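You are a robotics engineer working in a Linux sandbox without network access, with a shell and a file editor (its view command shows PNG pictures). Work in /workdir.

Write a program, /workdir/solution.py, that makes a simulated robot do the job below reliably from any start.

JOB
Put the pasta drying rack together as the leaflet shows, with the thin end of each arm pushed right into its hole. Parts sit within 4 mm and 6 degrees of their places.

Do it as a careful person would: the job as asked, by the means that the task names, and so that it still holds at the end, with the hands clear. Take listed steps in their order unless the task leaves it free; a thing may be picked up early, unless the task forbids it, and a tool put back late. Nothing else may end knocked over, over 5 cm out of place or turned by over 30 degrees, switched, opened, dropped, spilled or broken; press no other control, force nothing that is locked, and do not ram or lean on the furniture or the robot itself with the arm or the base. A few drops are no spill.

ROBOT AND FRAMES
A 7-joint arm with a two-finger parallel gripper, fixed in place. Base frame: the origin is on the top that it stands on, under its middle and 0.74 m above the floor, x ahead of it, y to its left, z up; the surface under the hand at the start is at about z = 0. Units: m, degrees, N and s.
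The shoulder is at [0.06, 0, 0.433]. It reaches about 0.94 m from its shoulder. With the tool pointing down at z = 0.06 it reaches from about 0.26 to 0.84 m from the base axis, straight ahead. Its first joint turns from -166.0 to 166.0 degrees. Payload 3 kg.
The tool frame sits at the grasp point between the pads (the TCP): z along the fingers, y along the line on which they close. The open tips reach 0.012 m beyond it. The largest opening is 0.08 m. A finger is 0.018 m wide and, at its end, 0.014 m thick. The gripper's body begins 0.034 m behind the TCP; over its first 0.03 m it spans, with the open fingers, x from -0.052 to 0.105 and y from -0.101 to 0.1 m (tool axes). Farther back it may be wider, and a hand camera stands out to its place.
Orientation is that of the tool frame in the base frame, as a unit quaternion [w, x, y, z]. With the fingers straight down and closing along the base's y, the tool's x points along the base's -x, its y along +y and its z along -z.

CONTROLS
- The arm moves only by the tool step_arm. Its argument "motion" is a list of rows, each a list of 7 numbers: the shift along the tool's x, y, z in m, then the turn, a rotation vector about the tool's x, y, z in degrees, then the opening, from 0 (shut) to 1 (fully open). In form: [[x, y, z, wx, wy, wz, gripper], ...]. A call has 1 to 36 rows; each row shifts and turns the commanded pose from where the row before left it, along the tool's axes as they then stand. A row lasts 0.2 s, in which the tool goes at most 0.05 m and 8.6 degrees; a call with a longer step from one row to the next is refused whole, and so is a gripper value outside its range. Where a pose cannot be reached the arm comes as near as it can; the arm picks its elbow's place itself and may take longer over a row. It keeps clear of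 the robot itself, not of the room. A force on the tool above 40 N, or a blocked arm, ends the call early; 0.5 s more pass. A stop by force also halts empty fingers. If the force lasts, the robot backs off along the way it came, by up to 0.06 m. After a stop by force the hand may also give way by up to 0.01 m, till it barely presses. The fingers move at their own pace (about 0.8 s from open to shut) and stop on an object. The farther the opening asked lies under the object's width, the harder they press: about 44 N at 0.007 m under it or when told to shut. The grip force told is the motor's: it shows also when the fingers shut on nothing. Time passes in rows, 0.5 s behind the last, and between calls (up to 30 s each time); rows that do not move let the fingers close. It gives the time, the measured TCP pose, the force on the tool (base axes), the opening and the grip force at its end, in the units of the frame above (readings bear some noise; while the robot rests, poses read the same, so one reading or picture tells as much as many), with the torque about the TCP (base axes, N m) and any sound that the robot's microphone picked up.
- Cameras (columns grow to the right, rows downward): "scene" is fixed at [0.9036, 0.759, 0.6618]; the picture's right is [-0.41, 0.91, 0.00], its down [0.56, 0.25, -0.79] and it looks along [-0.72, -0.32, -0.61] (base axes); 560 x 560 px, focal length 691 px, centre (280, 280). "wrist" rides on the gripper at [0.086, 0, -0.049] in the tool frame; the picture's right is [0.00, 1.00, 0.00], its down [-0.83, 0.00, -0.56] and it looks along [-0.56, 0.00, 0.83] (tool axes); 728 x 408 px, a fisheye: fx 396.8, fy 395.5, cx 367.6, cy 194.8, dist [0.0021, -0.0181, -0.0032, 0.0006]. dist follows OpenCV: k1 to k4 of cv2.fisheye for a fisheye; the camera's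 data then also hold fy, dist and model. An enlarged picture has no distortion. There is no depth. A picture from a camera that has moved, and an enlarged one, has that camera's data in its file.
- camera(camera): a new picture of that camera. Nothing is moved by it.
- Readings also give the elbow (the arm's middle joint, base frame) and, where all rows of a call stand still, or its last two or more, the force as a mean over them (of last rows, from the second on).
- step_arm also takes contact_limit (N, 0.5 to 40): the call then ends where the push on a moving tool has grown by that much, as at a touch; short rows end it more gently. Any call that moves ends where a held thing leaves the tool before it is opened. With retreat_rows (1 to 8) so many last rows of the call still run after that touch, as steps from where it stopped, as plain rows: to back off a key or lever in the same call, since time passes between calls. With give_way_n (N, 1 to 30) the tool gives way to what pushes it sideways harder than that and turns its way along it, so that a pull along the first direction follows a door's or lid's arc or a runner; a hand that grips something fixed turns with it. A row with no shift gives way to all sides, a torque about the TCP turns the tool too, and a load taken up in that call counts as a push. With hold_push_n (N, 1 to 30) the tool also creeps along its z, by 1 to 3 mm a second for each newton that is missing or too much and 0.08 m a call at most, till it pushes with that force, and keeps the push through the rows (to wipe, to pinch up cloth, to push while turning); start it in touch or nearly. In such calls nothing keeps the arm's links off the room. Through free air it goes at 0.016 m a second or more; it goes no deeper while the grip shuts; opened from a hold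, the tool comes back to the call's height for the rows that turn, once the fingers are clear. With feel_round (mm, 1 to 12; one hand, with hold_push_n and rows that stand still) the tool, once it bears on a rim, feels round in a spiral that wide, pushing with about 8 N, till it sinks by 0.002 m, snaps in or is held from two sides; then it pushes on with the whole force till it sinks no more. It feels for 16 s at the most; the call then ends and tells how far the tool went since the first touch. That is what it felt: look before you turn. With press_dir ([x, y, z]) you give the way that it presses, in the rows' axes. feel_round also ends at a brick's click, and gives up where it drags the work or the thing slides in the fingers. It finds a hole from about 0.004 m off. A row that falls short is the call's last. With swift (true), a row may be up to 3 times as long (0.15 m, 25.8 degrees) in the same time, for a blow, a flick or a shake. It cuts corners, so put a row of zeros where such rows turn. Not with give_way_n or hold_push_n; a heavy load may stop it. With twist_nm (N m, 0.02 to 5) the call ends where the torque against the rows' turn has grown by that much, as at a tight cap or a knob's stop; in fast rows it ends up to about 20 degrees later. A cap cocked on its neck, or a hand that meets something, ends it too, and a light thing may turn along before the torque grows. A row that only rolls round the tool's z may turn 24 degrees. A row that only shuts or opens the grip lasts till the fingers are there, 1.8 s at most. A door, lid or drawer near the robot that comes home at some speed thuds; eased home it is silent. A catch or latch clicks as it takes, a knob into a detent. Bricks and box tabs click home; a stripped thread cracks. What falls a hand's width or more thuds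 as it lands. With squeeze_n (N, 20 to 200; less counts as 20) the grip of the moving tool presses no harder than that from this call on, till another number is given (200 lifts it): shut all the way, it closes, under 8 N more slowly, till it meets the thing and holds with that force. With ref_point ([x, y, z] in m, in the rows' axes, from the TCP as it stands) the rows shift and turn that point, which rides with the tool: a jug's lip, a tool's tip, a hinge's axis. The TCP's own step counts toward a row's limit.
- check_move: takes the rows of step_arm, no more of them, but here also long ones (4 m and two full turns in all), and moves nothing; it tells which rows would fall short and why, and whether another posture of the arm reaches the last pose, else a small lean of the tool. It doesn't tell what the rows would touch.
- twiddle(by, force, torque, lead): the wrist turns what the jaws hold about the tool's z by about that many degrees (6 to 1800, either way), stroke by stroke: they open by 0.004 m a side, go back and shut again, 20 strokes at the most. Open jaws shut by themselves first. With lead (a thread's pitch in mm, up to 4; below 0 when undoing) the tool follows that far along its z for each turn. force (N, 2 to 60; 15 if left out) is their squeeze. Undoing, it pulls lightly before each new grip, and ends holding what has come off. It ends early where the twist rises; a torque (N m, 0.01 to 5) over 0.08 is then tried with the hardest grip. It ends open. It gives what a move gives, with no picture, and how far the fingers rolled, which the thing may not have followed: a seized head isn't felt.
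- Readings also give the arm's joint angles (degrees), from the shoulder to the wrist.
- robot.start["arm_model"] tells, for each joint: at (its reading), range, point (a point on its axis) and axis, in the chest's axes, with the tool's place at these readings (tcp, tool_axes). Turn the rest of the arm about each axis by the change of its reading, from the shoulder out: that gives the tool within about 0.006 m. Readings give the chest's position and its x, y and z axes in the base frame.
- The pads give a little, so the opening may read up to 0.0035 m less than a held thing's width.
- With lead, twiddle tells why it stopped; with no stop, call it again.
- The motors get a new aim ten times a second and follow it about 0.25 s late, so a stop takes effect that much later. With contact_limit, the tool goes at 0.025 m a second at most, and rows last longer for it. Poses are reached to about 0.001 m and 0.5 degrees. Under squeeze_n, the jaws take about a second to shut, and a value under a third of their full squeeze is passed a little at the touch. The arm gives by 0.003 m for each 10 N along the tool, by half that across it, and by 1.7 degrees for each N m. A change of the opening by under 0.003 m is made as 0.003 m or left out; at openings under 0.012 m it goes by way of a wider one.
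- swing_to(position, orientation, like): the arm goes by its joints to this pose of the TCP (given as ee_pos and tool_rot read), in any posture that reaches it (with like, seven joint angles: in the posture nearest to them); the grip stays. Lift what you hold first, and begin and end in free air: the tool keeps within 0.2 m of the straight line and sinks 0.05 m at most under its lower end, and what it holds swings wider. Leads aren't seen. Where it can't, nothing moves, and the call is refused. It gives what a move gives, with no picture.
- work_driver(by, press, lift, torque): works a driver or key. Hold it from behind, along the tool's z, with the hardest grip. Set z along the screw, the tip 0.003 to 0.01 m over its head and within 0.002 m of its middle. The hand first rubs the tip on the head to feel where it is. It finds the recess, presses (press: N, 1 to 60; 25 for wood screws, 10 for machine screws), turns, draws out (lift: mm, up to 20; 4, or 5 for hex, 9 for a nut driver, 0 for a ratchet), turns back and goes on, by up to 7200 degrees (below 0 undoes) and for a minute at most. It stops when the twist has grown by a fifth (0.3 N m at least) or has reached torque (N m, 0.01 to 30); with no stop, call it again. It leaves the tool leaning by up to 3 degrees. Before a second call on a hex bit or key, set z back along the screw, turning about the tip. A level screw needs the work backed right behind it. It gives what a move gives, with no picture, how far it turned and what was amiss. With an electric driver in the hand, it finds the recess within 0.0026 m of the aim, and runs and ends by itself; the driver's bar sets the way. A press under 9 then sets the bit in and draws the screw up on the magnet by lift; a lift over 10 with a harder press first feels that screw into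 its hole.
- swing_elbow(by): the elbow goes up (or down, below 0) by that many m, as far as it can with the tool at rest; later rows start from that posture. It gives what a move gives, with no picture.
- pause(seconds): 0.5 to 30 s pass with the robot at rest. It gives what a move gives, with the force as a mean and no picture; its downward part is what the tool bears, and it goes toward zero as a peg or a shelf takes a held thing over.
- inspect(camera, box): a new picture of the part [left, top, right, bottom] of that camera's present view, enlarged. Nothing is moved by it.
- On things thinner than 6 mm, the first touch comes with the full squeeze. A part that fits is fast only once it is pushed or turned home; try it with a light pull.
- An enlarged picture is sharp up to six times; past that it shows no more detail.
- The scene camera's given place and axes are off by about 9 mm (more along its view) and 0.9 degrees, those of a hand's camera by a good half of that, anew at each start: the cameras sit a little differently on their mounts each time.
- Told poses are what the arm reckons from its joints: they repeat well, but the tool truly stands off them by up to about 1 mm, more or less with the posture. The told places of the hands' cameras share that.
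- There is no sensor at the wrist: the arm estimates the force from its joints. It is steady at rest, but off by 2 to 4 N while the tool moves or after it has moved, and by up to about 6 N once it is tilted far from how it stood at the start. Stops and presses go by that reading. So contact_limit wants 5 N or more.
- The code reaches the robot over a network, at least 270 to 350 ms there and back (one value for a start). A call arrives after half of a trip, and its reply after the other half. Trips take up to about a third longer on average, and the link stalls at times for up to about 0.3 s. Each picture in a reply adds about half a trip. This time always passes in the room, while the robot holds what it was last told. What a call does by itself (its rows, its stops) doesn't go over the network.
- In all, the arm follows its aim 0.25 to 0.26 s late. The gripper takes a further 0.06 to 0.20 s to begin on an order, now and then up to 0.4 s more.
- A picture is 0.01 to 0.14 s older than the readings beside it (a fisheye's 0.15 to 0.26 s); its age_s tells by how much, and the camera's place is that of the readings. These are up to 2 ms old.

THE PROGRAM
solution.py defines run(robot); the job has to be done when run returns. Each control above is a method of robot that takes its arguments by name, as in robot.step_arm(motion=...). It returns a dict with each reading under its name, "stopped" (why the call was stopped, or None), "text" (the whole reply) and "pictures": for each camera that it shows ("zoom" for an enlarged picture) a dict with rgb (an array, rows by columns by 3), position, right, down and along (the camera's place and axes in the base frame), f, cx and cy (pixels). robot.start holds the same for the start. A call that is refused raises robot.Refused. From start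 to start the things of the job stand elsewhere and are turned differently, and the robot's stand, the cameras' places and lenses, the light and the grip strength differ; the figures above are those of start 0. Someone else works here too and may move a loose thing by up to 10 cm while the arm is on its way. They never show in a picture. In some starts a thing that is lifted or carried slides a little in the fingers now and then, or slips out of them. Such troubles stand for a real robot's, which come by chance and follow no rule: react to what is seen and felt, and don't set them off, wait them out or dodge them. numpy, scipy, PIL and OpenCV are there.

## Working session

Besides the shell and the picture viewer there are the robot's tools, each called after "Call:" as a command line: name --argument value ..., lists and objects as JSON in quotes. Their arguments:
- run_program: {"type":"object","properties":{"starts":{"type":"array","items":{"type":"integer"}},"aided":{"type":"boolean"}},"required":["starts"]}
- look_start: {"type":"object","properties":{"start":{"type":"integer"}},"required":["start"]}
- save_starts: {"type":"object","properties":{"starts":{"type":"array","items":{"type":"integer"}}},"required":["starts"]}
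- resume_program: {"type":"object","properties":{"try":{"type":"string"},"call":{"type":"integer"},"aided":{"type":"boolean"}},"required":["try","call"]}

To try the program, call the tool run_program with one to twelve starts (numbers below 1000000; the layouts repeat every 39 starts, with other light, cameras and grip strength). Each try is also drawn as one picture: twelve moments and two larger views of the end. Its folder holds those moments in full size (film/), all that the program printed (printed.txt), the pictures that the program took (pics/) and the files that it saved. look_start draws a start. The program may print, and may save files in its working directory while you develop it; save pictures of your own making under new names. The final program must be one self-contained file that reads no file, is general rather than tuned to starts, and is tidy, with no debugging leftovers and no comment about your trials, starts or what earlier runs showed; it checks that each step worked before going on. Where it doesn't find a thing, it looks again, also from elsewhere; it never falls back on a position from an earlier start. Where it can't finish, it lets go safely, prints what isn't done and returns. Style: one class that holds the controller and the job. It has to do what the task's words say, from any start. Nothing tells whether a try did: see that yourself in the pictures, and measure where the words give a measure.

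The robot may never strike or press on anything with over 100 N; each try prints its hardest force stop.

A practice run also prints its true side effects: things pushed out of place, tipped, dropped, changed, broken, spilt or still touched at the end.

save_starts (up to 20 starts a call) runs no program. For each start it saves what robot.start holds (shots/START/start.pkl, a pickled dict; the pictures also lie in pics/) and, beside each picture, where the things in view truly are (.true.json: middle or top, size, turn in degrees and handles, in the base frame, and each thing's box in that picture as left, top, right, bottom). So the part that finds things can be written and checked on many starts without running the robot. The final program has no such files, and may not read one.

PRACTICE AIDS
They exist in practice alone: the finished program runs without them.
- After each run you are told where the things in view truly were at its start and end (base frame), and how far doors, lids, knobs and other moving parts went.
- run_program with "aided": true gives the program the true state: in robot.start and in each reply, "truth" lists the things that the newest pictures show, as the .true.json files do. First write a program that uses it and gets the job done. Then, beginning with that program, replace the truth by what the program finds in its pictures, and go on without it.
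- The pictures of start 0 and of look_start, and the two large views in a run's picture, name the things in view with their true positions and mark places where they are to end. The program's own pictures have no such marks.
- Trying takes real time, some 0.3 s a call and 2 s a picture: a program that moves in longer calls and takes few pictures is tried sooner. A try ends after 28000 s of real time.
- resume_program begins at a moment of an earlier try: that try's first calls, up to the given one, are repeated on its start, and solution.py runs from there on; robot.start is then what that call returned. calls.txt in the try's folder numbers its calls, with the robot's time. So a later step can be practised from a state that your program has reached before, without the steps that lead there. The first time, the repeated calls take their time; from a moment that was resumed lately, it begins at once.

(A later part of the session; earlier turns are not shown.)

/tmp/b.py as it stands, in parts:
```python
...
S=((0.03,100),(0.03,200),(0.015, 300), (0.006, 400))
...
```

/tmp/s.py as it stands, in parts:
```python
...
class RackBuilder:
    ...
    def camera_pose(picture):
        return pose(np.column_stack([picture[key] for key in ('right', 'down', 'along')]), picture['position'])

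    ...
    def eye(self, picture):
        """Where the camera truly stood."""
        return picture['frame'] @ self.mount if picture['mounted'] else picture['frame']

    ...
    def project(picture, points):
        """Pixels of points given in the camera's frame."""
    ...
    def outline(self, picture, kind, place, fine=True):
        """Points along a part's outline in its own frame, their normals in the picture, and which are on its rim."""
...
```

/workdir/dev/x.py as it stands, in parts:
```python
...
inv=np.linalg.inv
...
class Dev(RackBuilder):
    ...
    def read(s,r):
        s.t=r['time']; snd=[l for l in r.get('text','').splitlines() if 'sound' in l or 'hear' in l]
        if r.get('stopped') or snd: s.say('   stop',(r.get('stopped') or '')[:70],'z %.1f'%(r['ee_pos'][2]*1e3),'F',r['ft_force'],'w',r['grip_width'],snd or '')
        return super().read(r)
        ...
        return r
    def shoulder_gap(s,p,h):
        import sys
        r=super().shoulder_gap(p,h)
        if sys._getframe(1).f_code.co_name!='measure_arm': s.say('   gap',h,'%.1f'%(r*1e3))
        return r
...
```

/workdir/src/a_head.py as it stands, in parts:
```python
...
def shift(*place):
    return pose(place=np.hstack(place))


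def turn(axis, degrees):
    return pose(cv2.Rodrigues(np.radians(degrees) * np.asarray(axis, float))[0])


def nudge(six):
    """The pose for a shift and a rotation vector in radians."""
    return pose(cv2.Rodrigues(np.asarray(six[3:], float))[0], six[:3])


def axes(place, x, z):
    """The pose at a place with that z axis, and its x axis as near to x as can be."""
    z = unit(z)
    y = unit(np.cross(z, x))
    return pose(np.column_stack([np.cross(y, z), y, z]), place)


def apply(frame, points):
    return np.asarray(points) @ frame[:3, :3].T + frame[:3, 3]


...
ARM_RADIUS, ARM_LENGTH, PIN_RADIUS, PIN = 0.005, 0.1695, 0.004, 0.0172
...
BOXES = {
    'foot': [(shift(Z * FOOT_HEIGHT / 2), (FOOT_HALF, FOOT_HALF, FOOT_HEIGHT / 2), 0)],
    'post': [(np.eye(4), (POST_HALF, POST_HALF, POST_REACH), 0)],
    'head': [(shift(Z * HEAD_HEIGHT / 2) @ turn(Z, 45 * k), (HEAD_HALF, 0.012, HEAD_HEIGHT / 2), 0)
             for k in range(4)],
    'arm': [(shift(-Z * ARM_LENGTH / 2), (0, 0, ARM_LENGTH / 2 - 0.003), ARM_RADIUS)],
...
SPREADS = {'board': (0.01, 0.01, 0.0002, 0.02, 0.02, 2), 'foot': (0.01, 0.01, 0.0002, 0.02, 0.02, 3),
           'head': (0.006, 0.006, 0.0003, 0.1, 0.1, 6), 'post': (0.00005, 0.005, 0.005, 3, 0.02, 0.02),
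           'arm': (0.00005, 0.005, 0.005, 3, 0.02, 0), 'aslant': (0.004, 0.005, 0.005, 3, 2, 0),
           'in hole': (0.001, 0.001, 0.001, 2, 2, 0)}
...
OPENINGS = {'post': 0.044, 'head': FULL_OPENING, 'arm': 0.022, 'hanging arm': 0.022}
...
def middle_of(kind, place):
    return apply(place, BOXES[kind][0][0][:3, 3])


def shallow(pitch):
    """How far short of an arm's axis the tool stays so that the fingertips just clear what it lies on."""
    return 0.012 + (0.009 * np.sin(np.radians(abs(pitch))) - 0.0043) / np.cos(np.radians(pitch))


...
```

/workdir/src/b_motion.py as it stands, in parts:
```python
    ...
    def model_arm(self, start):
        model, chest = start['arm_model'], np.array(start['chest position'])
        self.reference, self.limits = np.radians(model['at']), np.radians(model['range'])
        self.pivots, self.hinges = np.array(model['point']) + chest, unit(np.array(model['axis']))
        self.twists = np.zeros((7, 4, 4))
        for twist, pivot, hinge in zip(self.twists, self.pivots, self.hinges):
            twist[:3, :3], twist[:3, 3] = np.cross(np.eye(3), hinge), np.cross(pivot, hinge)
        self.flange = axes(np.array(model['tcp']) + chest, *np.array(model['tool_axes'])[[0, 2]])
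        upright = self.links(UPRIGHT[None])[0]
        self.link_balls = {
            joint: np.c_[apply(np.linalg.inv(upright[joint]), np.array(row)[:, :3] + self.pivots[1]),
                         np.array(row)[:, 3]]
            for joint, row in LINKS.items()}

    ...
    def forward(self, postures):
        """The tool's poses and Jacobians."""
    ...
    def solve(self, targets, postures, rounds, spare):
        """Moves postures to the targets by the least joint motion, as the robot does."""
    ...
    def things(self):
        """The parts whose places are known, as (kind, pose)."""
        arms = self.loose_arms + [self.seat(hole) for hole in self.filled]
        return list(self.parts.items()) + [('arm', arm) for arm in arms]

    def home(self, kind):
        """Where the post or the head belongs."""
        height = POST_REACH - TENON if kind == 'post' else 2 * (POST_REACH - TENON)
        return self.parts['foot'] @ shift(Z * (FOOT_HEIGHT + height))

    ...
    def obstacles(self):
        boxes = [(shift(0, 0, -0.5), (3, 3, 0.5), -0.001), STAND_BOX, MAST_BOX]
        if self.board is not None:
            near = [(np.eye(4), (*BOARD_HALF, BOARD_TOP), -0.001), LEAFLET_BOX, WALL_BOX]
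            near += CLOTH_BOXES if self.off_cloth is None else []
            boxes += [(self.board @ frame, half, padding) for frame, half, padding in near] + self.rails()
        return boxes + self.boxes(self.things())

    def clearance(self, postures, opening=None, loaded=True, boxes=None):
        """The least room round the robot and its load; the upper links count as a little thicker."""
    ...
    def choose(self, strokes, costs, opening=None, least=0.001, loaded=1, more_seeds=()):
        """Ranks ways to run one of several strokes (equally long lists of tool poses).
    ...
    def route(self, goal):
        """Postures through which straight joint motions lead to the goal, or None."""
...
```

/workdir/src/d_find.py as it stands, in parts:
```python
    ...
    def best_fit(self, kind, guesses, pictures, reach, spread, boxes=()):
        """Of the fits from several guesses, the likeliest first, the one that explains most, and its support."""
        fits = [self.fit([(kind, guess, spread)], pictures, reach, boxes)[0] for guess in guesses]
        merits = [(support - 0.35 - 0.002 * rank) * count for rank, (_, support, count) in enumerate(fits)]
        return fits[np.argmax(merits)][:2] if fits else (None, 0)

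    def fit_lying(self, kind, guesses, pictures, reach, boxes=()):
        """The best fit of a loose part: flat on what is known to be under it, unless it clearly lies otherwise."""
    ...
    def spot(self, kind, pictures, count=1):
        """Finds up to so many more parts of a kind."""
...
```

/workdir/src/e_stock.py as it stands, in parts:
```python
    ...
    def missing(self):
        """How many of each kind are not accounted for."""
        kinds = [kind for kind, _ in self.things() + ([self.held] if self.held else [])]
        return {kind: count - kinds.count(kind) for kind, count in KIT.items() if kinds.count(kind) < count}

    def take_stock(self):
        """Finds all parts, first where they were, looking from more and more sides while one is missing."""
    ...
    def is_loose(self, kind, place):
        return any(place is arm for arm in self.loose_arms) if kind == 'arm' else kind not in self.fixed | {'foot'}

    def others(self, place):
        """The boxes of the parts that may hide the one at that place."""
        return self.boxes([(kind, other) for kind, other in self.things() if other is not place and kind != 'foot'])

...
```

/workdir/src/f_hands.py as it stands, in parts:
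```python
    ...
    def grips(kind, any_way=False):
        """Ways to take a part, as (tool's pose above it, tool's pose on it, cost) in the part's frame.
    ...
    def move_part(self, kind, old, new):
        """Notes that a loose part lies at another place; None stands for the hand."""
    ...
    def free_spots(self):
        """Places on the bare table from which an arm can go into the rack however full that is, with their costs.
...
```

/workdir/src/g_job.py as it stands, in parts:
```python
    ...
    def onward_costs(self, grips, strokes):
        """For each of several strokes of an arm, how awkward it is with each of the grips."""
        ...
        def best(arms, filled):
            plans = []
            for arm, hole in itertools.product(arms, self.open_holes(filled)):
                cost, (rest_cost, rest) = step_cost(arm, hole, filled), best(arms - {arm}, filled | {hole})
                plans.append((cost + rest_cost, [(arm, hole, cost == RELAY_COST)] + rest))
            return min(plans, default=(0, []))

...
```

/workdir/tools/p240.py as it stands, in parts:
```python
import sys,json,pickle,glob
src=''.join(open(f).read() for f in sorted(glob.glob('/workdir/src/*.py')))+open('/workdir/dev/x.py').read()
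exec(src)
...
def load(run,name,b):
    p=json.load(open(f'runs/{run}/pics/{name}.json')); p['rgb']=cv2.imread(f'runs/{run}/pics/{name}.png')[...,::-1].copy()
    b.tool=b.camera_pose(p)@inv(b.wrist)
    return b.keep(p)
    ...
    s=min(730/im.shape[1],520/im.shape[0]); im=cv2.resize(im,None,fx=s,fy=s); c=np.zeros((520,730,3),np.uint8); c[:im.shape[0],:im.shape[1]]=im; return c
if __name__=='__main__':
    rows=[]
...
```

Call:
run_program --starts '[246,250]' --aided true

```text
start 246: the program ran to its end; ended at 21 s after 12 calls; force stops 0; side effects: none; picture: runs/068_start246/film.png
truly, at the start (base frame, m): rack foot middle [0.26, 0.536, 0.029], turned 49.0 degrees; rack post middle [0.031, 0.509, 0.025], turned 135.0 degrees; rack head middle [0.209, 0.709, 0.036], turned -122.0 degrees; rack arm middle [0.161, 0.43, 0.029], turned -41.0 degrees; rack arm middle [0.132, 0.396, 0.029], turned -41.0 degrees; rack arm middle [0.102, 0.362, 0.029], turned -41.0 degrees; rack arm middle [0.073, 0.328, 0.029], turned -41.0 degrees; rack arm middle [0.352, 0.649, 0.029], turned -41.0 degrees; rack arm middle [0.381, 0.683, 0.029], turned -41.0 degrees; rack arm middle [0.411, 0.717, 0.029], turned -41.0 degrees; rack arm middle [0.44, 0.751, 0.029], turned -41.0 degrees
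truly, at the end (base frame, m): rack foot middle [0.26, 0.536, 0.029], turned 49.0 degrees; rack post middle [0.031, 0.509, 0.025], turned 135.0 degrees; rack head middle [0.209, 0.709, 0.036], turned -122.0 degrees; rack arm middle [0.161, 0.43, 0.029], turned -41.0 degrees; rack arm middle [0.132, 0.396, 0.029], turned -41.0 degrees; rack arm middle [0.102, 0.362, 0.029], turned -41.0 degrees; rack arm middle [0.073, 0.328, 0.029], turned -41.0 degrees; rack arm middle [0.352, 0.649, 0.029], turned -41.0 degrees; rack arm middle [0.381, 0.683, 0.029], turned -41.0 degrees; rack arm middle [0.411, 0.717, 0.029], turned -41.0 degrees; rack arm middle [0.44, 0.751, 0.029], turned -41.0 degrees; drying rack board middle [0.222, 0.569, 0.014], turned 49.0 degrees; green t-shirt middle [0.111, 0.865, 0.032], its own corners (two of the hem, then the upper outer ends) [[0.171, 0.813, 0.001], [0.113, 0.858, 0.001], [0.146, 0.97, 0.001], [0.096, 0.772, 0.001]], the middle of its top edge [0.068, 0.94, 0.005], 21% lying open
refused [] calls 12 time 20.6 cpu 14

start 250: the program ran to its end; ended at 19 s after 11 calls; force stops 0; side effects: none; picture: runs/068_start250/film.png
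truly, at the start (base frame, m): rack foot middle [0.472, -0.183, 0.029], turned -44.0 degrees; rack post middle [0.46, 0.046, 0.025], turned 40.0 degrees; rack head middle [0.639, -0.103, 0.036], turned 104.0 degrees; rack arm middle [0.373, -0.079, 0.029], turned -134.0 degrees; rack arm middle [0.341, -0.047, 0.029], turned -134.0 degrees; rack arm middle [0.309, -0.016, 0.029], turned -134.0 degrees; rack arm middle [0.276, 0.016, 0.029], turned -134.0 degrees; rack arm middle [0.58, -0.282, 0.029], turned -134.0 degrees; rack arm middle [0.612, -0.313, 0.029], turned -134.0 degrees; rack arm middle [0.644, -0.345, 0.029], turned -134.0 degrees; rack arm middle [0.676, -0.376, 0.029], turned -134.0 degrees; drying rack leaflet middle [0.551, 0.198, 0.133], turned -45.0 degrees; drying rack board middle [0.507, -0.148, 0.014], turned -44.0 degrees; green t-shirt middle [0.83, -0.076, 0.032], its own corners (two of the hem, then the upper outer ends) [[0.777, -0.135, 0.001], [0.822, -0.078, 0.001], [0.934, -0.111, 0.001], [0.737, -0.061, 0.001]], the middle of its top edge [0.905, -0.033, 0.005], 21% lying open
truly, at the end (base frame, m): rack foot middle [0.472, -0.183, 0.029], turned -44.0 degrees; rack post middle [0.46, 0.046, 0.025], turned 40.0 degrees; rack head middle [0.639, -0.103, 0.036], turned 104.0 degrees; rack arm middle [0.373, -0.079, 0.029], turned -134.0 degrees; rack arm middle [0.341, -0.047, 0.029], turned -134.0 degrees; rack arm middle [0.309, -0.016, 0.029], turned -134.0 degrees; rack arm middle [0.276, 0.016, 0.029], turned -134.0 degrees; rack arm middle [0.58, -0.282, 0.029], turned -134.0 degrees; rack arm middle [0.612, -0.313, 0.029], turned -134.0 degrees; rack arm middle [0.644, -0.345, 0.029], turned -134.0 degrees; rack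 arm middle [0.676, -0.376, 0.029], turned -134.0 degrees; drying rack board middle [0.507, -0.148, 0.014], turned -44.0 degrees; green t-shirt middle [0.83, -0.076, 0.032], its own corners (two of the hem, then the upper outer ends) [[0.777, -0.135, 0.001], [0.822, -0.078, 0.001], [0.934, -0.111, 0.001], [0.737, -0.061, 0.001]], the middle of its top edge [0.905, -0.033, 0.005], 21% lying open
refused [] calls 11 time 18.1 cpu 14
```

```bash
cd /workdir && cp bak/solution_067.py solution.py && cat runs/068_start246/trace.txt; sed -n 60,330p runs/067_start246/calls.txt | awk '{printf "%s:%s%s ", $1,int($2),substr($4,1,2)}'
```

```text
[0 0s p0] take_stock
[12 21s p4]    stock ['foot', 'post', 'head'] 8 fixed set() set() mount [-0.3 -2.2  2.9  0.1 -0.4  0.3]
60:136ca 61:141sw 62:142pa 63:143in 64:148sw 65:149pa 66:150ca 67:152st 68:157st 69:159st 70:161st 71:163sw 72:164sw 73:166pa 74:166ca 75:169st 76:172st 77:173st 78:175st 79:177sw 80:179pa 81:179ca 82:181st 83:187st 84:188st 85:189st 86:191st 87:194sw 88:195pa 89:196in 90:227st 91:230sw 92:232sw 93:233pa 94:233ca 95:262sw 96:263pa 97:263ca 98:266st 99:271st 100:272st 101:274st 102:285sw 103:287sw 104:290sw 105:291pa 106:292ca 107:294st 108:297st 109:298st 110:299st 111:301st 112:329sw 113:333sw 114:335sw 115:336pa 116:337ca 117:339st 118:344st 119:346st 120:348st 121:351sw 122:354sw 123:356sw 124:358pa 125:358in 126:362st 127:366st 128:366in 129:372st 130:372in 131:376st 132:377st 133:379st 134:379in 135:405sw 136:408sw 137:409pa 138:409ca 139:412st 140:416st 141:418st 142:420st 143:423sw 144:425sw 145:429sw 146:431sw 147:432pa 148:433in 149:437st 150:441st 151:441in 152:447st 153:447in 154:450st 155:452st 156:453st 157:454in 158:477sw 159:479sw 160:483sw 161:484pa 162:484ca 163:487st 164:492st 165:493st 166:495st 167:498sw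 168:499sw 169:501pa 170:501in 171:505st 172:509st 173:510in 174:515st 175:516in 176:519st 177:520st 178:522st 179:522in 180:544sw 181:547sw 182:549pa 183:549ca 184:552st 185:557st 186:559st 187:561st 188:563sw 189:565sw 190:566pa 191:567in 192:570st 193:574st 194:575in 195:580st 196:580in 197:583st 198:585st 199:586st 200:587in 201:590sw 202:592pa 203:592in 204:611sw 205:613sw 206:615sw 207:616pa 208:617ca 209:636sw 210:637sw 211:639pa 212:639ca 213:642st 214:647st 215:648st 216:650st 217:652sw 218:656sw 219:660sw 220:662pa 221:662in 222:666st 223:670st 224:671in 225:676st 226:677in 227:679st 228:681st 229:683st 230:683in 231:698sw 232:701sw 233:703sw 234:705pa 235:705ca 236:708st 237:713st 238:714st 239:716st 240:719sw 241:722sw 242:725sw 243:726pa 244:727in 245:730st 246:735st 247:735in 248:741st 249:741in 250:745st 251:746st 252:748st 253:748in 254:768sw 255:771sw 256:772pa 257:773ca 258:776st 259:781st 260:782st 261:784st 262:787sw 263:789sw 264:792sw 265:794pa 266:794in 267:798st 268:802st 269:802in 270:809st 271:809in 272:813st 273:814st 274:816st 275:817in 276:832st 277:834sw 278:836pa 279:836ca 280:839sw 281:840sw 282:842pa 283:842ca 284:844sw 285:846sw 286:848sw 287:850pa 288:850ca 289:854sw 290:855pa 291:856in 292:875st 293:878sw 294:879pa 295:880ca 296:882sw 297:884sw 298:885pa 299:886ca 300:888sw 301:890sw 302:892sw 303:893pa 304:894ca 305:897sw 306:899sw 307:901pa 308:901in 309:918st 310:921sw 311:923pa 312:923ca 313:926sw 314:927sw 315:929pa 316:929ca 317:932sw 318:934sw 319:935sw 320:937pa 321:937ca 322:941sw 323:943pa 324:943in 325:959st 326:962sw 327:963pa 328:964ca 329:966sw 330:968sw 
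```

```bash
cd /workdir && cat > tools/w246.py <<'E'
import sys,json,pickle,glob
src=''.join(open(f).read() for f in sorted(glob.glob('/workdir/src/*.py')))+open('/workdir/dev/x.py').read()
exec(src)
class R:
    Refused=KeyError; start={}
def state(run,call=None):
    st=pickle.load(open(glob.glob(f'runs/{run}/states.pkl')[0],'rb')); b=Dev(R(),pickle.loads(st[call or max(st)]))
    return b
def built(b):
    for kind in('post','head'): b.parts[kind]=b.home(kind); b.fixed.add(kind)
    return b
if __name__=='__main__':
    b=built(state('068_start246')); print('cloth',b.off_cloth is not None,'shoulder',b.pivots[1].round(3).tolist())
    for a in b.loose_arms:
        out=[]
        for aw in(False,True):
            G=b.grips('arm',aw); r=b.choose([[a@u,a@o] for u,o,_ in G],[c for *_,c in G],OPENINGS['arm']); out.append((len(r),round(r[0][2],1) if r else None))
        print(apply(inv(b.board),middle_of('arm',a)).round(3).tolist(),out)
    a=max(b.loose_arms,key=lambda a:np.linalg.norm(a[:2,3]))
    G=b.grips('arm',True); S=np.array([[a@u,a@o] for u,o,_ in G])
    seeds=[b.seeds(s[0]) for s in S]; w=np.repeat(np.arange(len(S)),[len(s) for s in seeds])
    q,g=b.solve(S[w,0],np.vstack(seeds),25,0.12); print('ik',g.sum()); q,w=q[g],w[g]
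    q2,g=b.solve(S[w,1],q,6,0.07); print('ik2',g.sum()); q,q2,w=q[g],q2[g],w[g]
    names=['table','stand','mast','board','leaflet','wall']+(['cloth']*2 if b.off_cloth is None else [])+['rail']*4+[k for k,_ in b.things() for _ in BOXES[k]]
    rooms=np.array([np.minimum(b.clearance(q,0.022,boxes=[bx])-0.007,b.clearance(q2,0.022,boxes=[bx])) for bx in b.obstacles()])
    st=np.linalg.svd(b.forward(q2)[1],compute_uv=False)[:,-1]/0.12
    tot=np.minimum(b.clearance(q,0.022)-0.007,b.clearance(q2,0.022))
    for k in np.argsort(-tot)[:14]: print(w[k],'%.4f'%tot[k],names[rooms[:,k].argmin()],'%.4f'%rooms[:,k].min(),'stiff %.2f'%st[k],np.degrees(q2[k]).round())
E
time python tools/w246.py
```

```text
cloth True shoulder [0.06, -0.0, 0.433]
[0.281, -0.045, 0.029] [(0, None), (6, np.float64(4.4))]
[-0.144, -0.045, 0.029] [(156, np.float64(1.2)), (364, np.float64(0.7))]
[-0.279, -0.045, 0.029] [(140, np.float64(2.1)), (157, np.float64(0.9))]
[-0.234, -0.045, 0.029] [(231, np.float64(1.8)), (264, np.float64(0.7))]
[0.236, -0.045, 0.029] [(9, np.float64(3.2)), (68, np.float64(2.3))]
[0.146, -0.045, 0.029] [(52, np.float64(2.0)), (211, np.float64(1.5))]
[0.191, -0.045, 0.029] [(68, np.float64(1.5)), (164, np.float64(1.2))]
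[-0.189, -0.045, 0.029] [(199, np.float64(1.4)), (331, np.float64(0.7))]
ik 334
ik2 91
123 0.0046 board 0.0046 stiff 0.12 [48. 93.  9. 31. 51. 49. 45.]
123 0.0046 board 0.0046 stiff 0.15 [44. 94. 21. 33. 37. 46. 47.]
123 0.0046 board 0.0046 stiff 0.16 [42. 94. 28. 34. 29. 45. 49.]
123 0.0043 arm 0.0043 stiff 0.07 [ 55.  95. -15.  28.  77.  55.  44.]
122 0.0036 arm 0.0036 stiff 0.50 [ 32.  93.  46.  50. -25.  27.  81.]
122 0.0036 arm 0.0036 stiff 0.49 [51. 83. 11. 49. 37. 29. 55.]
122 0.0036 arm 0.0036 stiff 0.50 [44. 84. 22. 51. 20. 27. 62.]
122 0.0036 arm 0.0036 stiff 0.48 [54. 83.  4. 48. 46. 31. 53.]
122 0.0036 arm 0.0036 stiff 0.47 [ 64.  85. -17.  46.  71.  39.  47.]
122 0.0036 arm 0.0036 stiff 0.50 [ 34.  90.  41.  51. -14.  26.  77.]
241 0.0003 arm 0.0003 stiff 0.51 [ 38.  89.  36.  49. -52.  28. -65.]
72 -0.0058 arm -0.0058 stiff 0.40 [49. 87. 21. 46. 18. 27. 67.]
72 -0.0058 arm -0.0058 stiff 0.39 [ 38.  95.  46.  45. -25.  27.  84.]
72 -0.0058 arm -0.0058 stiff 0.38 [55. 86. 10. 44. 35. 29. 61.]
real	0m13.489s
user	0m13.383s
sys	0m0.248s
```

```bash
cd /workdir && cat > tools/w246b.py <<'E'
exec(open('tools/w246.py').read().split("if __name__")[0])
b=built(state('068_start246'))
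bx=lambda a: apply(inv(b.board),middle_of('arm',a))[0]
allarms=sorted(b.loose_arms,key=bx); far=allarms[-1]
P=list(itertools.product((1,-1),(0.085,0.066,0.106,0.024,0.156),(0,12,-12,18,-18,24,-24,32,-32),(10,-8,28,44,60)))
G=[]
for end,back,roll,pitch in P:
    f=axes(-back*Z,end*Z,-X)@turn(X,roll); s=shallow(pitch)
    G.append((f@shift(-0.055*Z)@turn(Y,pitch)@shift(-s*Z),f@turn(Y,pitch)@shift(-s*Z),0))
def test(label,op=0.022):
    r=b.choose([[far@u,far@o] for u,o,_ in G],[0]*len(G),op); best={}
    for n,q,c in r: best.setdefault(n,c)
    print(label,op,len(best),[(P[n],round(float(c),1)) for n,c in list(best.items())[:8]],flush=True)
test('all'); test('all',0.016)
b.loose_arms=allarms[:6]+[far]; test('no 236')
b.loose_arms=allarms[:5]+[far]; test('no 236,191')
b.loose_arms=[far]; test('alone')
for f in({0},{2},{4},{6},{0,2,4,6},set(range(7))):
    b.filled=f; test(str(f))
b.filled=set(); b.loose_arms=allarms[:6]+[far]
AG=b.grips('arm',True); spots=b.free_spots(); print('spots',len(spots))
strokes = [[shift(rise * Z) @ spot for rise in (0.05, 0.008)] for spot, _ in spots]
costs = (b.onward_costs(AG, strokes) + [[cost] for _, cost in spots]).min(0)
print('onward finite',np.isfinite(costs).sum(),len(costs),costs[122],costs[123])
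E
time python tools/w246b.py
```

```text
all 0.022 3 [((1, 0.156, -24, 28), 2.0), ((1, 0.156, -18, 28), 2.4), ((-1, 0.156, 18, -8), 2.4)]
all 0.016 3 [((1, 0.156, -24, 28), 2.3), ((-1, 0.156, 18, -8), 2.8), ((1, 0.156, -18, 28), 3.0)]
no 236 0.022 3 [((1, 0.156, -24, 28), 2.0), ((1, 0.156, -18, 28), 2.4), ((-1, 0.156, 18, -8), 2.4)]
no 236,191 0.022 5 [((-1, 0.156, 24, -8), 1.8), ((1, 0.156, -24, 28), 1.8), ((-1, 0.156, 32, -8), 2.3), ((1, 0.156, -18, 28), 2.4), ((-1, 0.156, 18, -8), 2.4)]
alone 0.022 5 [((-1, 0.156, 24, -8), 1.8), ((1, 0.156, -24, 28), 1.8), ((-1, 0.156, 32, -8), 2.3), ((1, 0.156, -18, 28), 2.4), ((-1, 0.156, 18, -8), 2.4)]
{0} 0.022 4 [((-1, 0.156, 24, -8), 1.8), ((1, 0.156, -24, 28), 2.1), ((-1, 0.156, 32, -8), 2.3), ((1, 0.156, -18, 28), 2.4)]
{2} 0.022 5 [((-1, 0.156, 24, -8), 1.8), ((1, 0.156, -24, 28), 1.8), ((-1, 0.156, 32, -8), 2.3), ((1, 0.156, -18, 28), 2.4), ((-1, 0.156, 18, -8), 2.4)]
{4} 0.022 5 [((-1, 0.156, 24, -8), 1.8), ((1, 0.156, -24, 28), 1.8), ((-1, 0.156, 32, -8), 2.3), ((1, 0.156, -18, 28), 2.4), ((-1, 0.156, 18, -8), 2.4)]
{6} 0.022 0 []
{0, 2, 4, 6} 0.022 0 []
{0, 1, 2, 3, 4, 5, 6} 0.022 0 []
spots 40
onward finite 200 250 4.755545416101271 4.925662022171315
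real	0m22.782s
user	0m22.124s
sys	0m0.778s
```

```bash
cd /workdir && ls runs/067_start246/pics/*.png | sed 's/.*\///' | sed -n 14,36p | tr '\n' ' '; python - <<'E'
import cv2,glob,numpy as np,json
fs=sorted(glob.glob('runs/067_start246/pics/*.png'))[20:29]
ims=[]
for f in fs:
    im=cv2.imread(f); s=min(520/im.shape[1],320/im.shape[0]); im=cv2.resize(im,None,fx=s,fy=s)
    c=np.zeros((320,520,3),np.uint8); c[:im.shape[0],:im.shape[1]]=im; cv2.putText(c,f.split('/')[-1]+str(json.load(open(f[:-3]+'json'))['position']),(4,16),0,0.5,(0,255,255),1); ims.append(c)
cv2.imwrite('/tmp/m.png',np.vstack([np.hstack(ims[i:i+3]) for i in (0,3,6)]))
E
```

```text
078_wrist.png 082_zoom.png 086_wrist.png 095_wrist.png 104_wrist.png 113_zoom.png 119_wrist.png 123_wrist.png 133_wrist.png 145_wrist.png 155_zoom.png 158_zoom.png 161_zoom.png 165_zoom.png 170_wrist.png 182_zoom.png 185_zoom.png 187_zoom.png 192_zoom.png 198_wrist.png 206_zoom.png 210_zoom.png 212_zoom.png 
```

View /tmp/m.png

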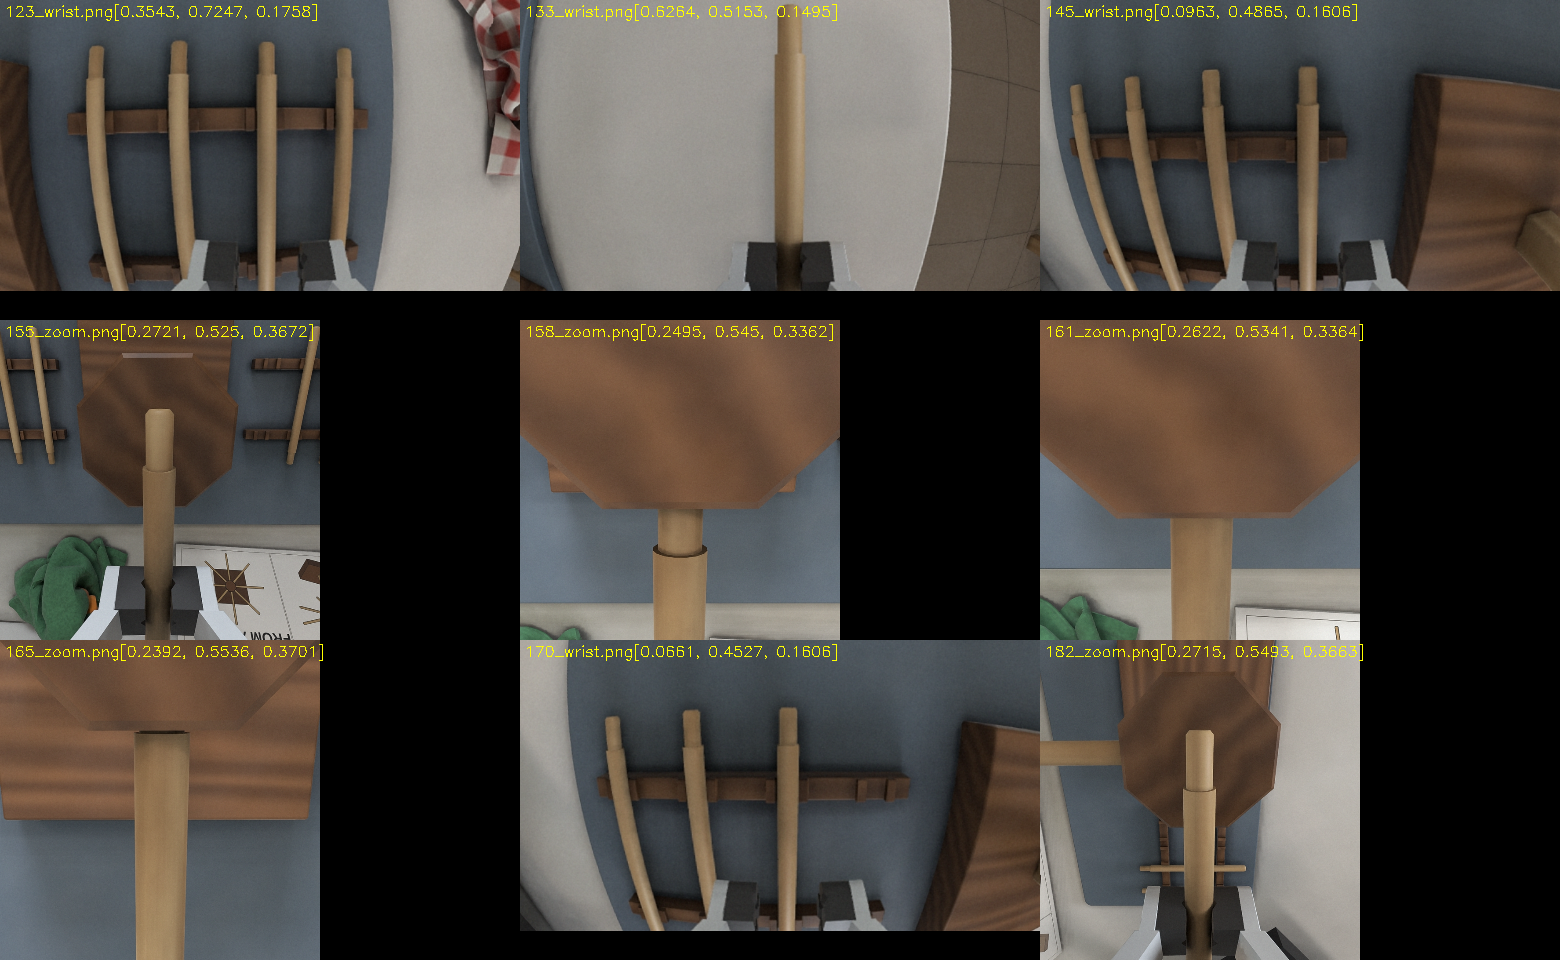

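```bash
cd /workdir && cat runs/067_start246/pics/119_wrist.json; cat > tools/w246c.py <<'E'
exec(open('tools/w246.py').read().split("if __name__")[0])
b=state('068_start246')
bx=lambda a: apply(inv(b.board),middle_of('arm',a))[0]
allarms=sorted(b.loose_arms,key=bx); far=allarms[-1]
P=list(itertools.product((1, -1), (0.085, 0.066, 0.106, 0.024, 0.156), (0, 12, -12, 24, -24), (10, -8, 28, 44, 60)))
G=b.grips('arm',True)
def test(label,far=far):
    b.loose_arms=[a for a in b.loose_arms if bx(a)<0.26]+[far]
    r=b.choose([[far@u,far@o] for u,o,_ in G],[0]*len(G),0.022); best={}
    for n,q,c in r: best.setdefault(n,c)
    t=time.time(); ok=[b.route(q) is not None for n,q,c in r[:2]]
    print(label,len(best),[(P[n],round(float(c),1)) for n,c in list(best.items())[:8]],ok,flush=True)
test('no rack')
b.loose_arms=allarms[:6]+[far]; test('no rack, no 236')
b.loose_arms=allarms[:5]+[far]; test('no rack, no 236,191')
b.loose_arms=allarms; built(b); test('rack')
for d in (0.003,-0.003): test('rack x%g'%d,shift(d*b.board[:3,0])@far); test('rack y%g'%d,shift(d*b.board[:3,1])@far)
test('flipped',far@shift(-ARM_LENGTH*Z)@turn(X,180))
p=json.load(open('runs/067_start246/pics/119_wrist.json')); T=b.camera_pose(p)@inv(b.wrist); print('hover tcp on board',apply(inv(b.board),T[:3,3]).round(3).tolist(),(inv(b.board)@T)[:3,:3])
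E
time python tools/w246c.py
```

```text
{"position": [0.3579, 0.7237, 0.1699], "right": [0.6476, 0.7337, 0.2056], "down": [0.7348, -0.6728, 0.086], "along": [0.2015, 0.0953, -0.9749], "f": 396.8, "cx": 367.6, "cy": 194.8, "fy": 395.5, "dist": [0.0021, -0.0181, -0.0032, 0.0006], "model": "fisheye", "age_s": 0.179}no rack 1 [((1, 0.156, -24, 28), 2.0)] [True, True]
no rack, no 236 1 [((1, 0.156, -24, 28), 2.0)] [True, True]
no rack, no 236,191 10 [((-1, 0.156, 24, -8), 1.5), ((1, 0.156, -24, 10), 1.7), ((1, 0.156, -24, 28), 1.8), ((-1, 0.085, 24, -8), 2.4), ((1, 0.085, -24, 10), 2.5), ((1, 0.156, -24, -8), 2.7), ((-1, 0.156, 24, 10), 2.7), ((-1, 0.106, 24, -8), 2.7)] [True, True]
rack 1 [((1, 0.156, -24, 28), 2.0)] [True, True]
rack x0.003 1 [((1, 0.156, -24, 28), 2.6)] [True, True]
rack y0.003 1 [((1, 0.156, -24, 28), 2.4)] [True, True]
rack x-0.003 2 [((1, 0.156, -24, 28), 2.2), ((1, 0.156, -24, 44), 2.7)] [True, True]
rack y-0.003 2 [((1, 0.156, -24, 28), 1.8), ((-1, 0.156, 24, -8), 2.6)] [True, True]
flipped 0 [] []
hover tcp on board [0.224, -0.051, 0.086] [[-0.1   0.98  0.18]
 [ 0.87 -0.    0.49]
 [ 0.48  0.21 -0.85]]
real	0m7.154s
user	0m7.048s
sys	0m0.288s
```

View /workdir/runs/067_start246/pics/119_wrist.png

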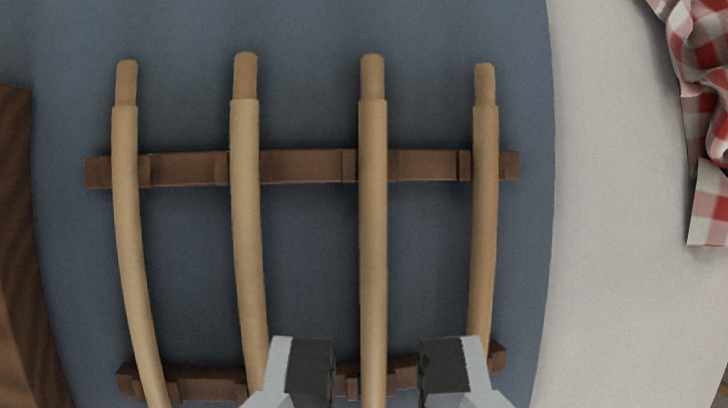

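```bash
cd /workdir && ls runs/067_start246/pics/*.png | sed 's/.*\///' | sed -n 1,16p | tr '\n' ' '; cat > tools/w246d.py <<'E'
exec(open('tools/w246.py').read().split("if __name__")[0])
b=state('068_start246')
def load(name):
    p=json.load(open(name[:-3]+'json')); p['rgb']=cv2.imread(name)[...,::-1].copy()
    b.tool=b.camera_pose(p)@inv(b.wrist); return b.keep(p)
def show(l): print(l,*['%.3f/%+.3f%s'%(*apply(inv(b.board),middle_of('arm',a))[:2],'^' if (inv(b.board)@a)[1,2]>0 else 'v') for a in sorted(b.loose_arms,key=lambda a:apply(inv(b.board),a[:3,3])[0])])
show('068')
W=sorted(glob.glob('runs/067_start246/pics/*_wrist.png'))[1:]
print([w[-13:-10] for w in W[:12]])
def stock(names):
    pics=[load(n) for n in names]
    for kind,place in b.things():
        if b.is_loose(kind,place):
            seen,sup=b.fit_lying(kind,[place],pics,0.003,b.others(place)); b.move_part(kind,place,seen if sup>0.5 else None)
            if sup<0.7: print('  low',kind,round(sup,2))
    for kind,count in b.missing().items():
        for place in b.spot(kind,pics,count): b.move_part(kind,None,place)
keep=b.loose_arms; b.loose_arms=[]; stock(W[:3]); show('067 first')
b.parts['post']=b.home('post'); b.fixed={'post'}
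stock(W[6:9]); show('067 second')
E
time python tools/w246d.py; grep -n "def spot" -A32 src/d_find.py | tail -26; grep -n "def guesses" -A28 src/d_find.py
```

```text
000_scene.png 000_wrist.png 001_scene.png 006_wrist.png 010_wrist.png 015_wrist.png 022_wrist.png 031_wrist.png 036_zoom.png 054_zoom.png 059_wrist.png 070_wrist.png 073_wrist.png 078_wrist.png 082_zoom.png 086_wrist.png 068 -0.279/-0.045^ -0.234/-0.045^ -0.189/-0.045^ -0.144/-0.045^ 0.146/-0.045^ 0.191/-0.045^ 0.236/-0.045^ 0.281/-0.045^
['006', '010', '015', '022', '031', '059', '070', '073', '078', '086', '095', '104']
067 first -0.279/-0.045^ -0.234/-0.045^ -0.189/-0.045^ -0.144/-0.045^ 0.145/-0.045^ 0.190/-0.045^ 0.235/-0.045^ 0.280/-0.045^
  low head 0.18
  low arm 0.61
  low arm 0.63
  low arm 0.63
067 second -0.277/-0.046^ -0.234/-0.045^ -0.189/-0.045^ -0.144/-0.045^ 0.145/-0.045^ 0.190/-0.045^ 0.235/-0.045^ 0.280/-0.045^
141-            matches = [match for match in self.matches(kind, picture, self.board @ shift(0, -0.1, 0), 0.6, masks)
142-                       if TABLE_Y[0] < apply(np.linalg.inv(self.board), match[:3, 3])[1] < TABLE_Y[1]]
143-            for match in matches[:count + 3]:
144-                place, support = self.fit_lying(kind, self.guesses(kind, picture, match), pictures, 0.006,
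145-                                                self.boxes(known))
146-                others = [middle_of(k, other) for k, other in known + [(kind, place) for place in found] if k == kind]
147-                if (support > 0.5 and not self.is_phantom(kind, place)
148-                        and all(np.linalg.norm(middle_of(kind, place) - other) > 0.006 for other in others)):
149-                    found.append(place)
150-                if len(found) == count:
151-                    return found
152-        return found
153-
154-    def view(self, target, distance, facing, spread=180, lean=0):
155-        """Moves so that the wrist camera sees a point from that distance, if it can.
156-
157-        The camera's side of the hand points toward `facing`, give or take `spread`, and
158-        the line of sight leans that way by about `lean`.
159-        """
160-        sight = self.wrist[:3, 3] + distance * turn(Y, -SIGHT)[:3, 2]
161-        poses, costs = [], []
162-        for yaw, pitch, bank in itertools.product(range(-150, 181, 30), (0, -15, 12), (0, -15, 15, -30, 30)):
163-            if abs(yaw) <= spread or (spread == 0 and yaw == 180):
164-                down = turn(Z, facing + yaw) @ turn(X, 180)
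165-                poses.append([shift(target) @ down @ turn(X, bank) @ turn(Y, SIGHT + lean + pitch) @ shift(-sight)])
166-                costs.append(abs(pitch) / 20 + abs(bank) / 25 + (abs(yaw) / 120 if 0 < spread < 180 else 0))
101:    def guesses(self, kind, picture, match):
102-        """The poses that a thing may have whose pattern matched there."""
103-        middle, along = match[:3, 3], match[:3, 0]
104-        if kind in ('board', 'foot'):
105-            return [axes(middle * [1, 1, 0] + Z * BOARD_TOP * (kind == 'foot'), along, Z)]
106-        if kind == 'head':
107-            return [axes(self.along_sight(picture, middle, floor + 0.028) - 0.028 * Z, along, Z) @ turn(Z, yaw)
108-                    for floor in self.floors(middle) for yaw in (0, 15, 30)]
109-        if kind == 'post':
110-            return [axes(at, Z, way) for at, way in self.lays(picture, match, POST_HALF, POST_REACH)]
111-        return [axes(at, Z, sign * way) @ shift(Z * ARM_LENGTH / 2)
112-                for at, way in self.lays(picture, match, ARM_RADIUS, ARM_LENGTH / 2) for sign in (1, -1)]
113-
114-    def best_fit(self, kind, guesses, pictures, reach, spread, boxes=()):
115-        """Of the fits from several guesses, the likeliest first, the one that explains most, and its support."""
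116-        fits = [self.fit([(kind, guess, spread)], pictures, reach, boxes)[0] for guess in guesses]
117-        merits = [(support - 0.35 - 0.002 * rank) * count for rank, (_, support, count) in enumerate(fits)]
118-        return fits[np.argmax(merits)][:2] if fits else (None, 0)
119-
120-    def fit_lying(self, kind, guesses, pictures, reach, boxes=()):
121-        """The best fit of a loose part: flat on what is known to be under it, unless it clearly lies otherwise."""
122-        if kind not in ('post', 'arm'):
123-            return self.best_fit(kind, guesses, pictures, reach, SPREADS[kind], boxes)
124-        flat = self.best_fit(kind, [guess for guess in guesses if abs(guess[2, 2]) < 0.02], pictures, reach,
125-                             SPREADS[kind], boxes)
126-        free = flat if flat[1] > 0.75 else self.best_fit(kind, guesses, pictures, reach, SPREADS['aslant'], boxes)
127-        if free[1] < flat[1] + 0.08:
128-            return flat
129-        height, tilt = middle_of(kind, free[0])[2], abs(free[0][2, 2]) * ARM_LENGTH / 2
real	0m6.540s
user	0m7.596s
sys	0m0.272s
```

```bash
cd /workdir && cat > tools/w246e.py <<'E'
exec(open('tools/w246.py').read().split("if __name__")[0])
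b=state('068_start246')
b.board=b.bare=b.off_cloth=None; b.parts={}; b.loose_arms=[]; b.mount=np.eye(4)
D='runs/067_start246/pics/'
def raw(n):
    p=json.load(open(D+n+'.json')); p['rgb']=cv2.imread(D+n+'.png')[...,::-1].copy(); return p
def load(n):
    p=raw(n); b.tool=b.camera_pose(p)@inv(b.wrist); return b.keep(p)
def show(l): print(l,*['%.3f/%+.3f/%.3f%s'%(*apply(inv(b.board),middle_of('arm',a)),'^' if (inv(b.board)@a)[1,2]>0 else 'v') for a in sorted(b.loose_arms,key=lambda a:apply(inv(b.board),a[:3,3])[0])],'mount',six(np.eye(4),b.mount),b.off_cloth is not None)
b.robot.camera=lambda camera:{'pictures':{'scene':raw('001_scene')}}
b.set_opening=lambda *a,**k:None
b.outlooks=lambda:(load(n+'_wrist') for n in('006','010','015'))
b.take_stock(); show('first')
b.parts['post']=b.home('post'); b.fixed={'post'}; del b.parts['head']
b.outlooks=lambda:(load(n+'_wrist') for n in('070','073','078'))
b.take_stock(); show('second')
built(b)
far=max(b.loose_arms,key=lambda a:np.linalg.norm(a[:2,3])); G=b.grips('arm',True)
print(len(b.choose([[far@u,far@o] for u,o,_ in G],[0]*len(G),0.022)))
pickle.dump({k:v for k,v in b.__dict__.items() if k not in('robot','log','states','lines','setbacks','set_opening','outlooks')},open('/tmp/s246.pkl','wb'))
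E
time python tools/w246e.py
```

```text
first -0.279/-0.045/0.029^ -0.234/-0.045/0.029^ -0.189/-0.045/0.029^ -0.144/-0.045/0.029^ 0.145/-0.045/0.029^ 0.191/-0.045/0.029^ 0.235/-0.045/0.029^ 0.281/-0.045/0.029^ mount [-0.51 -3.56  2.77 -0.01 -0.36  0.24] True
second -0.279/-0.045/0.029^ -0.234/-0.045/0.029^ -0.189/-0.045/0.029^ -0.144/-0.045/0.029^ 0.145/-0.045/0.029^ 0.190/-0.045/0.029^ 0.235/-0.045/0.029^ 0.281/-0.045/0.029^ mount [-0.51 -3.56  2.77 -0.01 -0.36  0.24] True
7
real	0m16.172s
user	0m18.826s
sys	0m0.287s
```

```bash
cd /workdir && cat > tools/w246f.py <<'E'
exec(open('tools/w246.py').read().split("if __name__")[0])
b=Dev(R(),dict(pickle.load(open('/tmp/s246.pkl','rb')))); del b.parts['head']
D='runs/067_start246/pics/'
def load(n,j):
    p=json.load(open(D+n+'.json')); p['rgb']=cv2.imread(D+n+'.png')[...,::-1].copy(); b.tool=b.camera_pose(p)@inv(b.wrist)@nudge(j*rng.normal(size=6)*[3e-4,3e-4,3e-4,1e-3,1e-3,1e-3]); return b.keep(p)
rng=np.random.default_rng(0)
arms=sorted(b.loose_arms,key=lambda a:apply(inv(b.board),a[:3,3])[0])
for j in (0,1,1,1,1):
    pics=[load(n+'_wrist',j) for n in('070','073','078')]; out=[]
    for a in arms[4:]:
        flat=b.best_fit('arm',[a],pics,0.003,SPREADS['arm'],b.others(a)); free=b.best_fit('arm',[a],pics,0.003,SPREADS['aslant'],b.others(a))
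        r=b.fit_lying('arm',[a],pics,0.003,b.others(a))
        out.append('%.2f/%.2f dz%+.1f t%.1f->%.1f'%(flat[1],free[1],1e3*(middle_of('arm',free[0])-middle_of('arm',a))[2],free[0][2,2]*85,1e3*middle_of('arm',r[0])[2]))
    print(*out,sep=' | ')
ims=[]
for p in pics:
    im=p['rgb'][...,::-1].copy()
    for a in arms:
        pts,_,_=b.outline(p,'arm',a); px=b.project(p,apply(inv(b.eye(p))@a,pts))
        for q in px[::2]: cv2.circle(im,tuple(np.round(q).astype(int)),0,(0,255,0),-1)
    ims.append(im)
cv2.imwrite('/tmp/m.png',np.vstack([np.hstack(ims[:2]),np.hstack([ims[2],ims[2]*0])]))
E
time python tools/w246f.py
```

```text
0.80/0.88 dz-2.0 t0.7->29.0 | 0.79/0.88 dz-2.3 t0.5->29.0 | 0.78/0.86 dz-2.9 t0.9->29.0 | 0.76/0.84 dz-3.0 t0.8->29.0
0.86/0.88 dz-0.9 t0.6->29.0 | 0.85/0.87 dz-1.1 t0.3->29.0 | 0.84/0.86 dz-1.2 t0.4->29.0 | 0.82/0.84 dz-1.3 t0.5->29.0
0.83/0.87 dz-1.6 t0.6->29.0 | 0.81/0.87 dz-1.9 t0.5->29.0 | 0.79/0.85 dz-2.5 t0.8->29.0 | 0.78/0.83 dz-2.4 t0.8->29.0
0.68/0.88 dz-3.4 t0.5->29.0 | 0.68/0.86 dz-3.7 t0.3->29.0 | 0.69/0.85 dz-4.8 t1.1->29.0 | 0.69/0.84 dz-5.0 t1.4->29.0
0.81/0.88 dz-1.8 t0.9->29.0 | 0.80/0.88 dz-2.3 t0.7->29.0 | 0.78/0.86 dz-2.9 t1.0->29.0 | 0.76/0.84 dz-3.2 t1.0->29.0
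real	0m4.181s
user	0m4.263s
sys	0m0.100s
```

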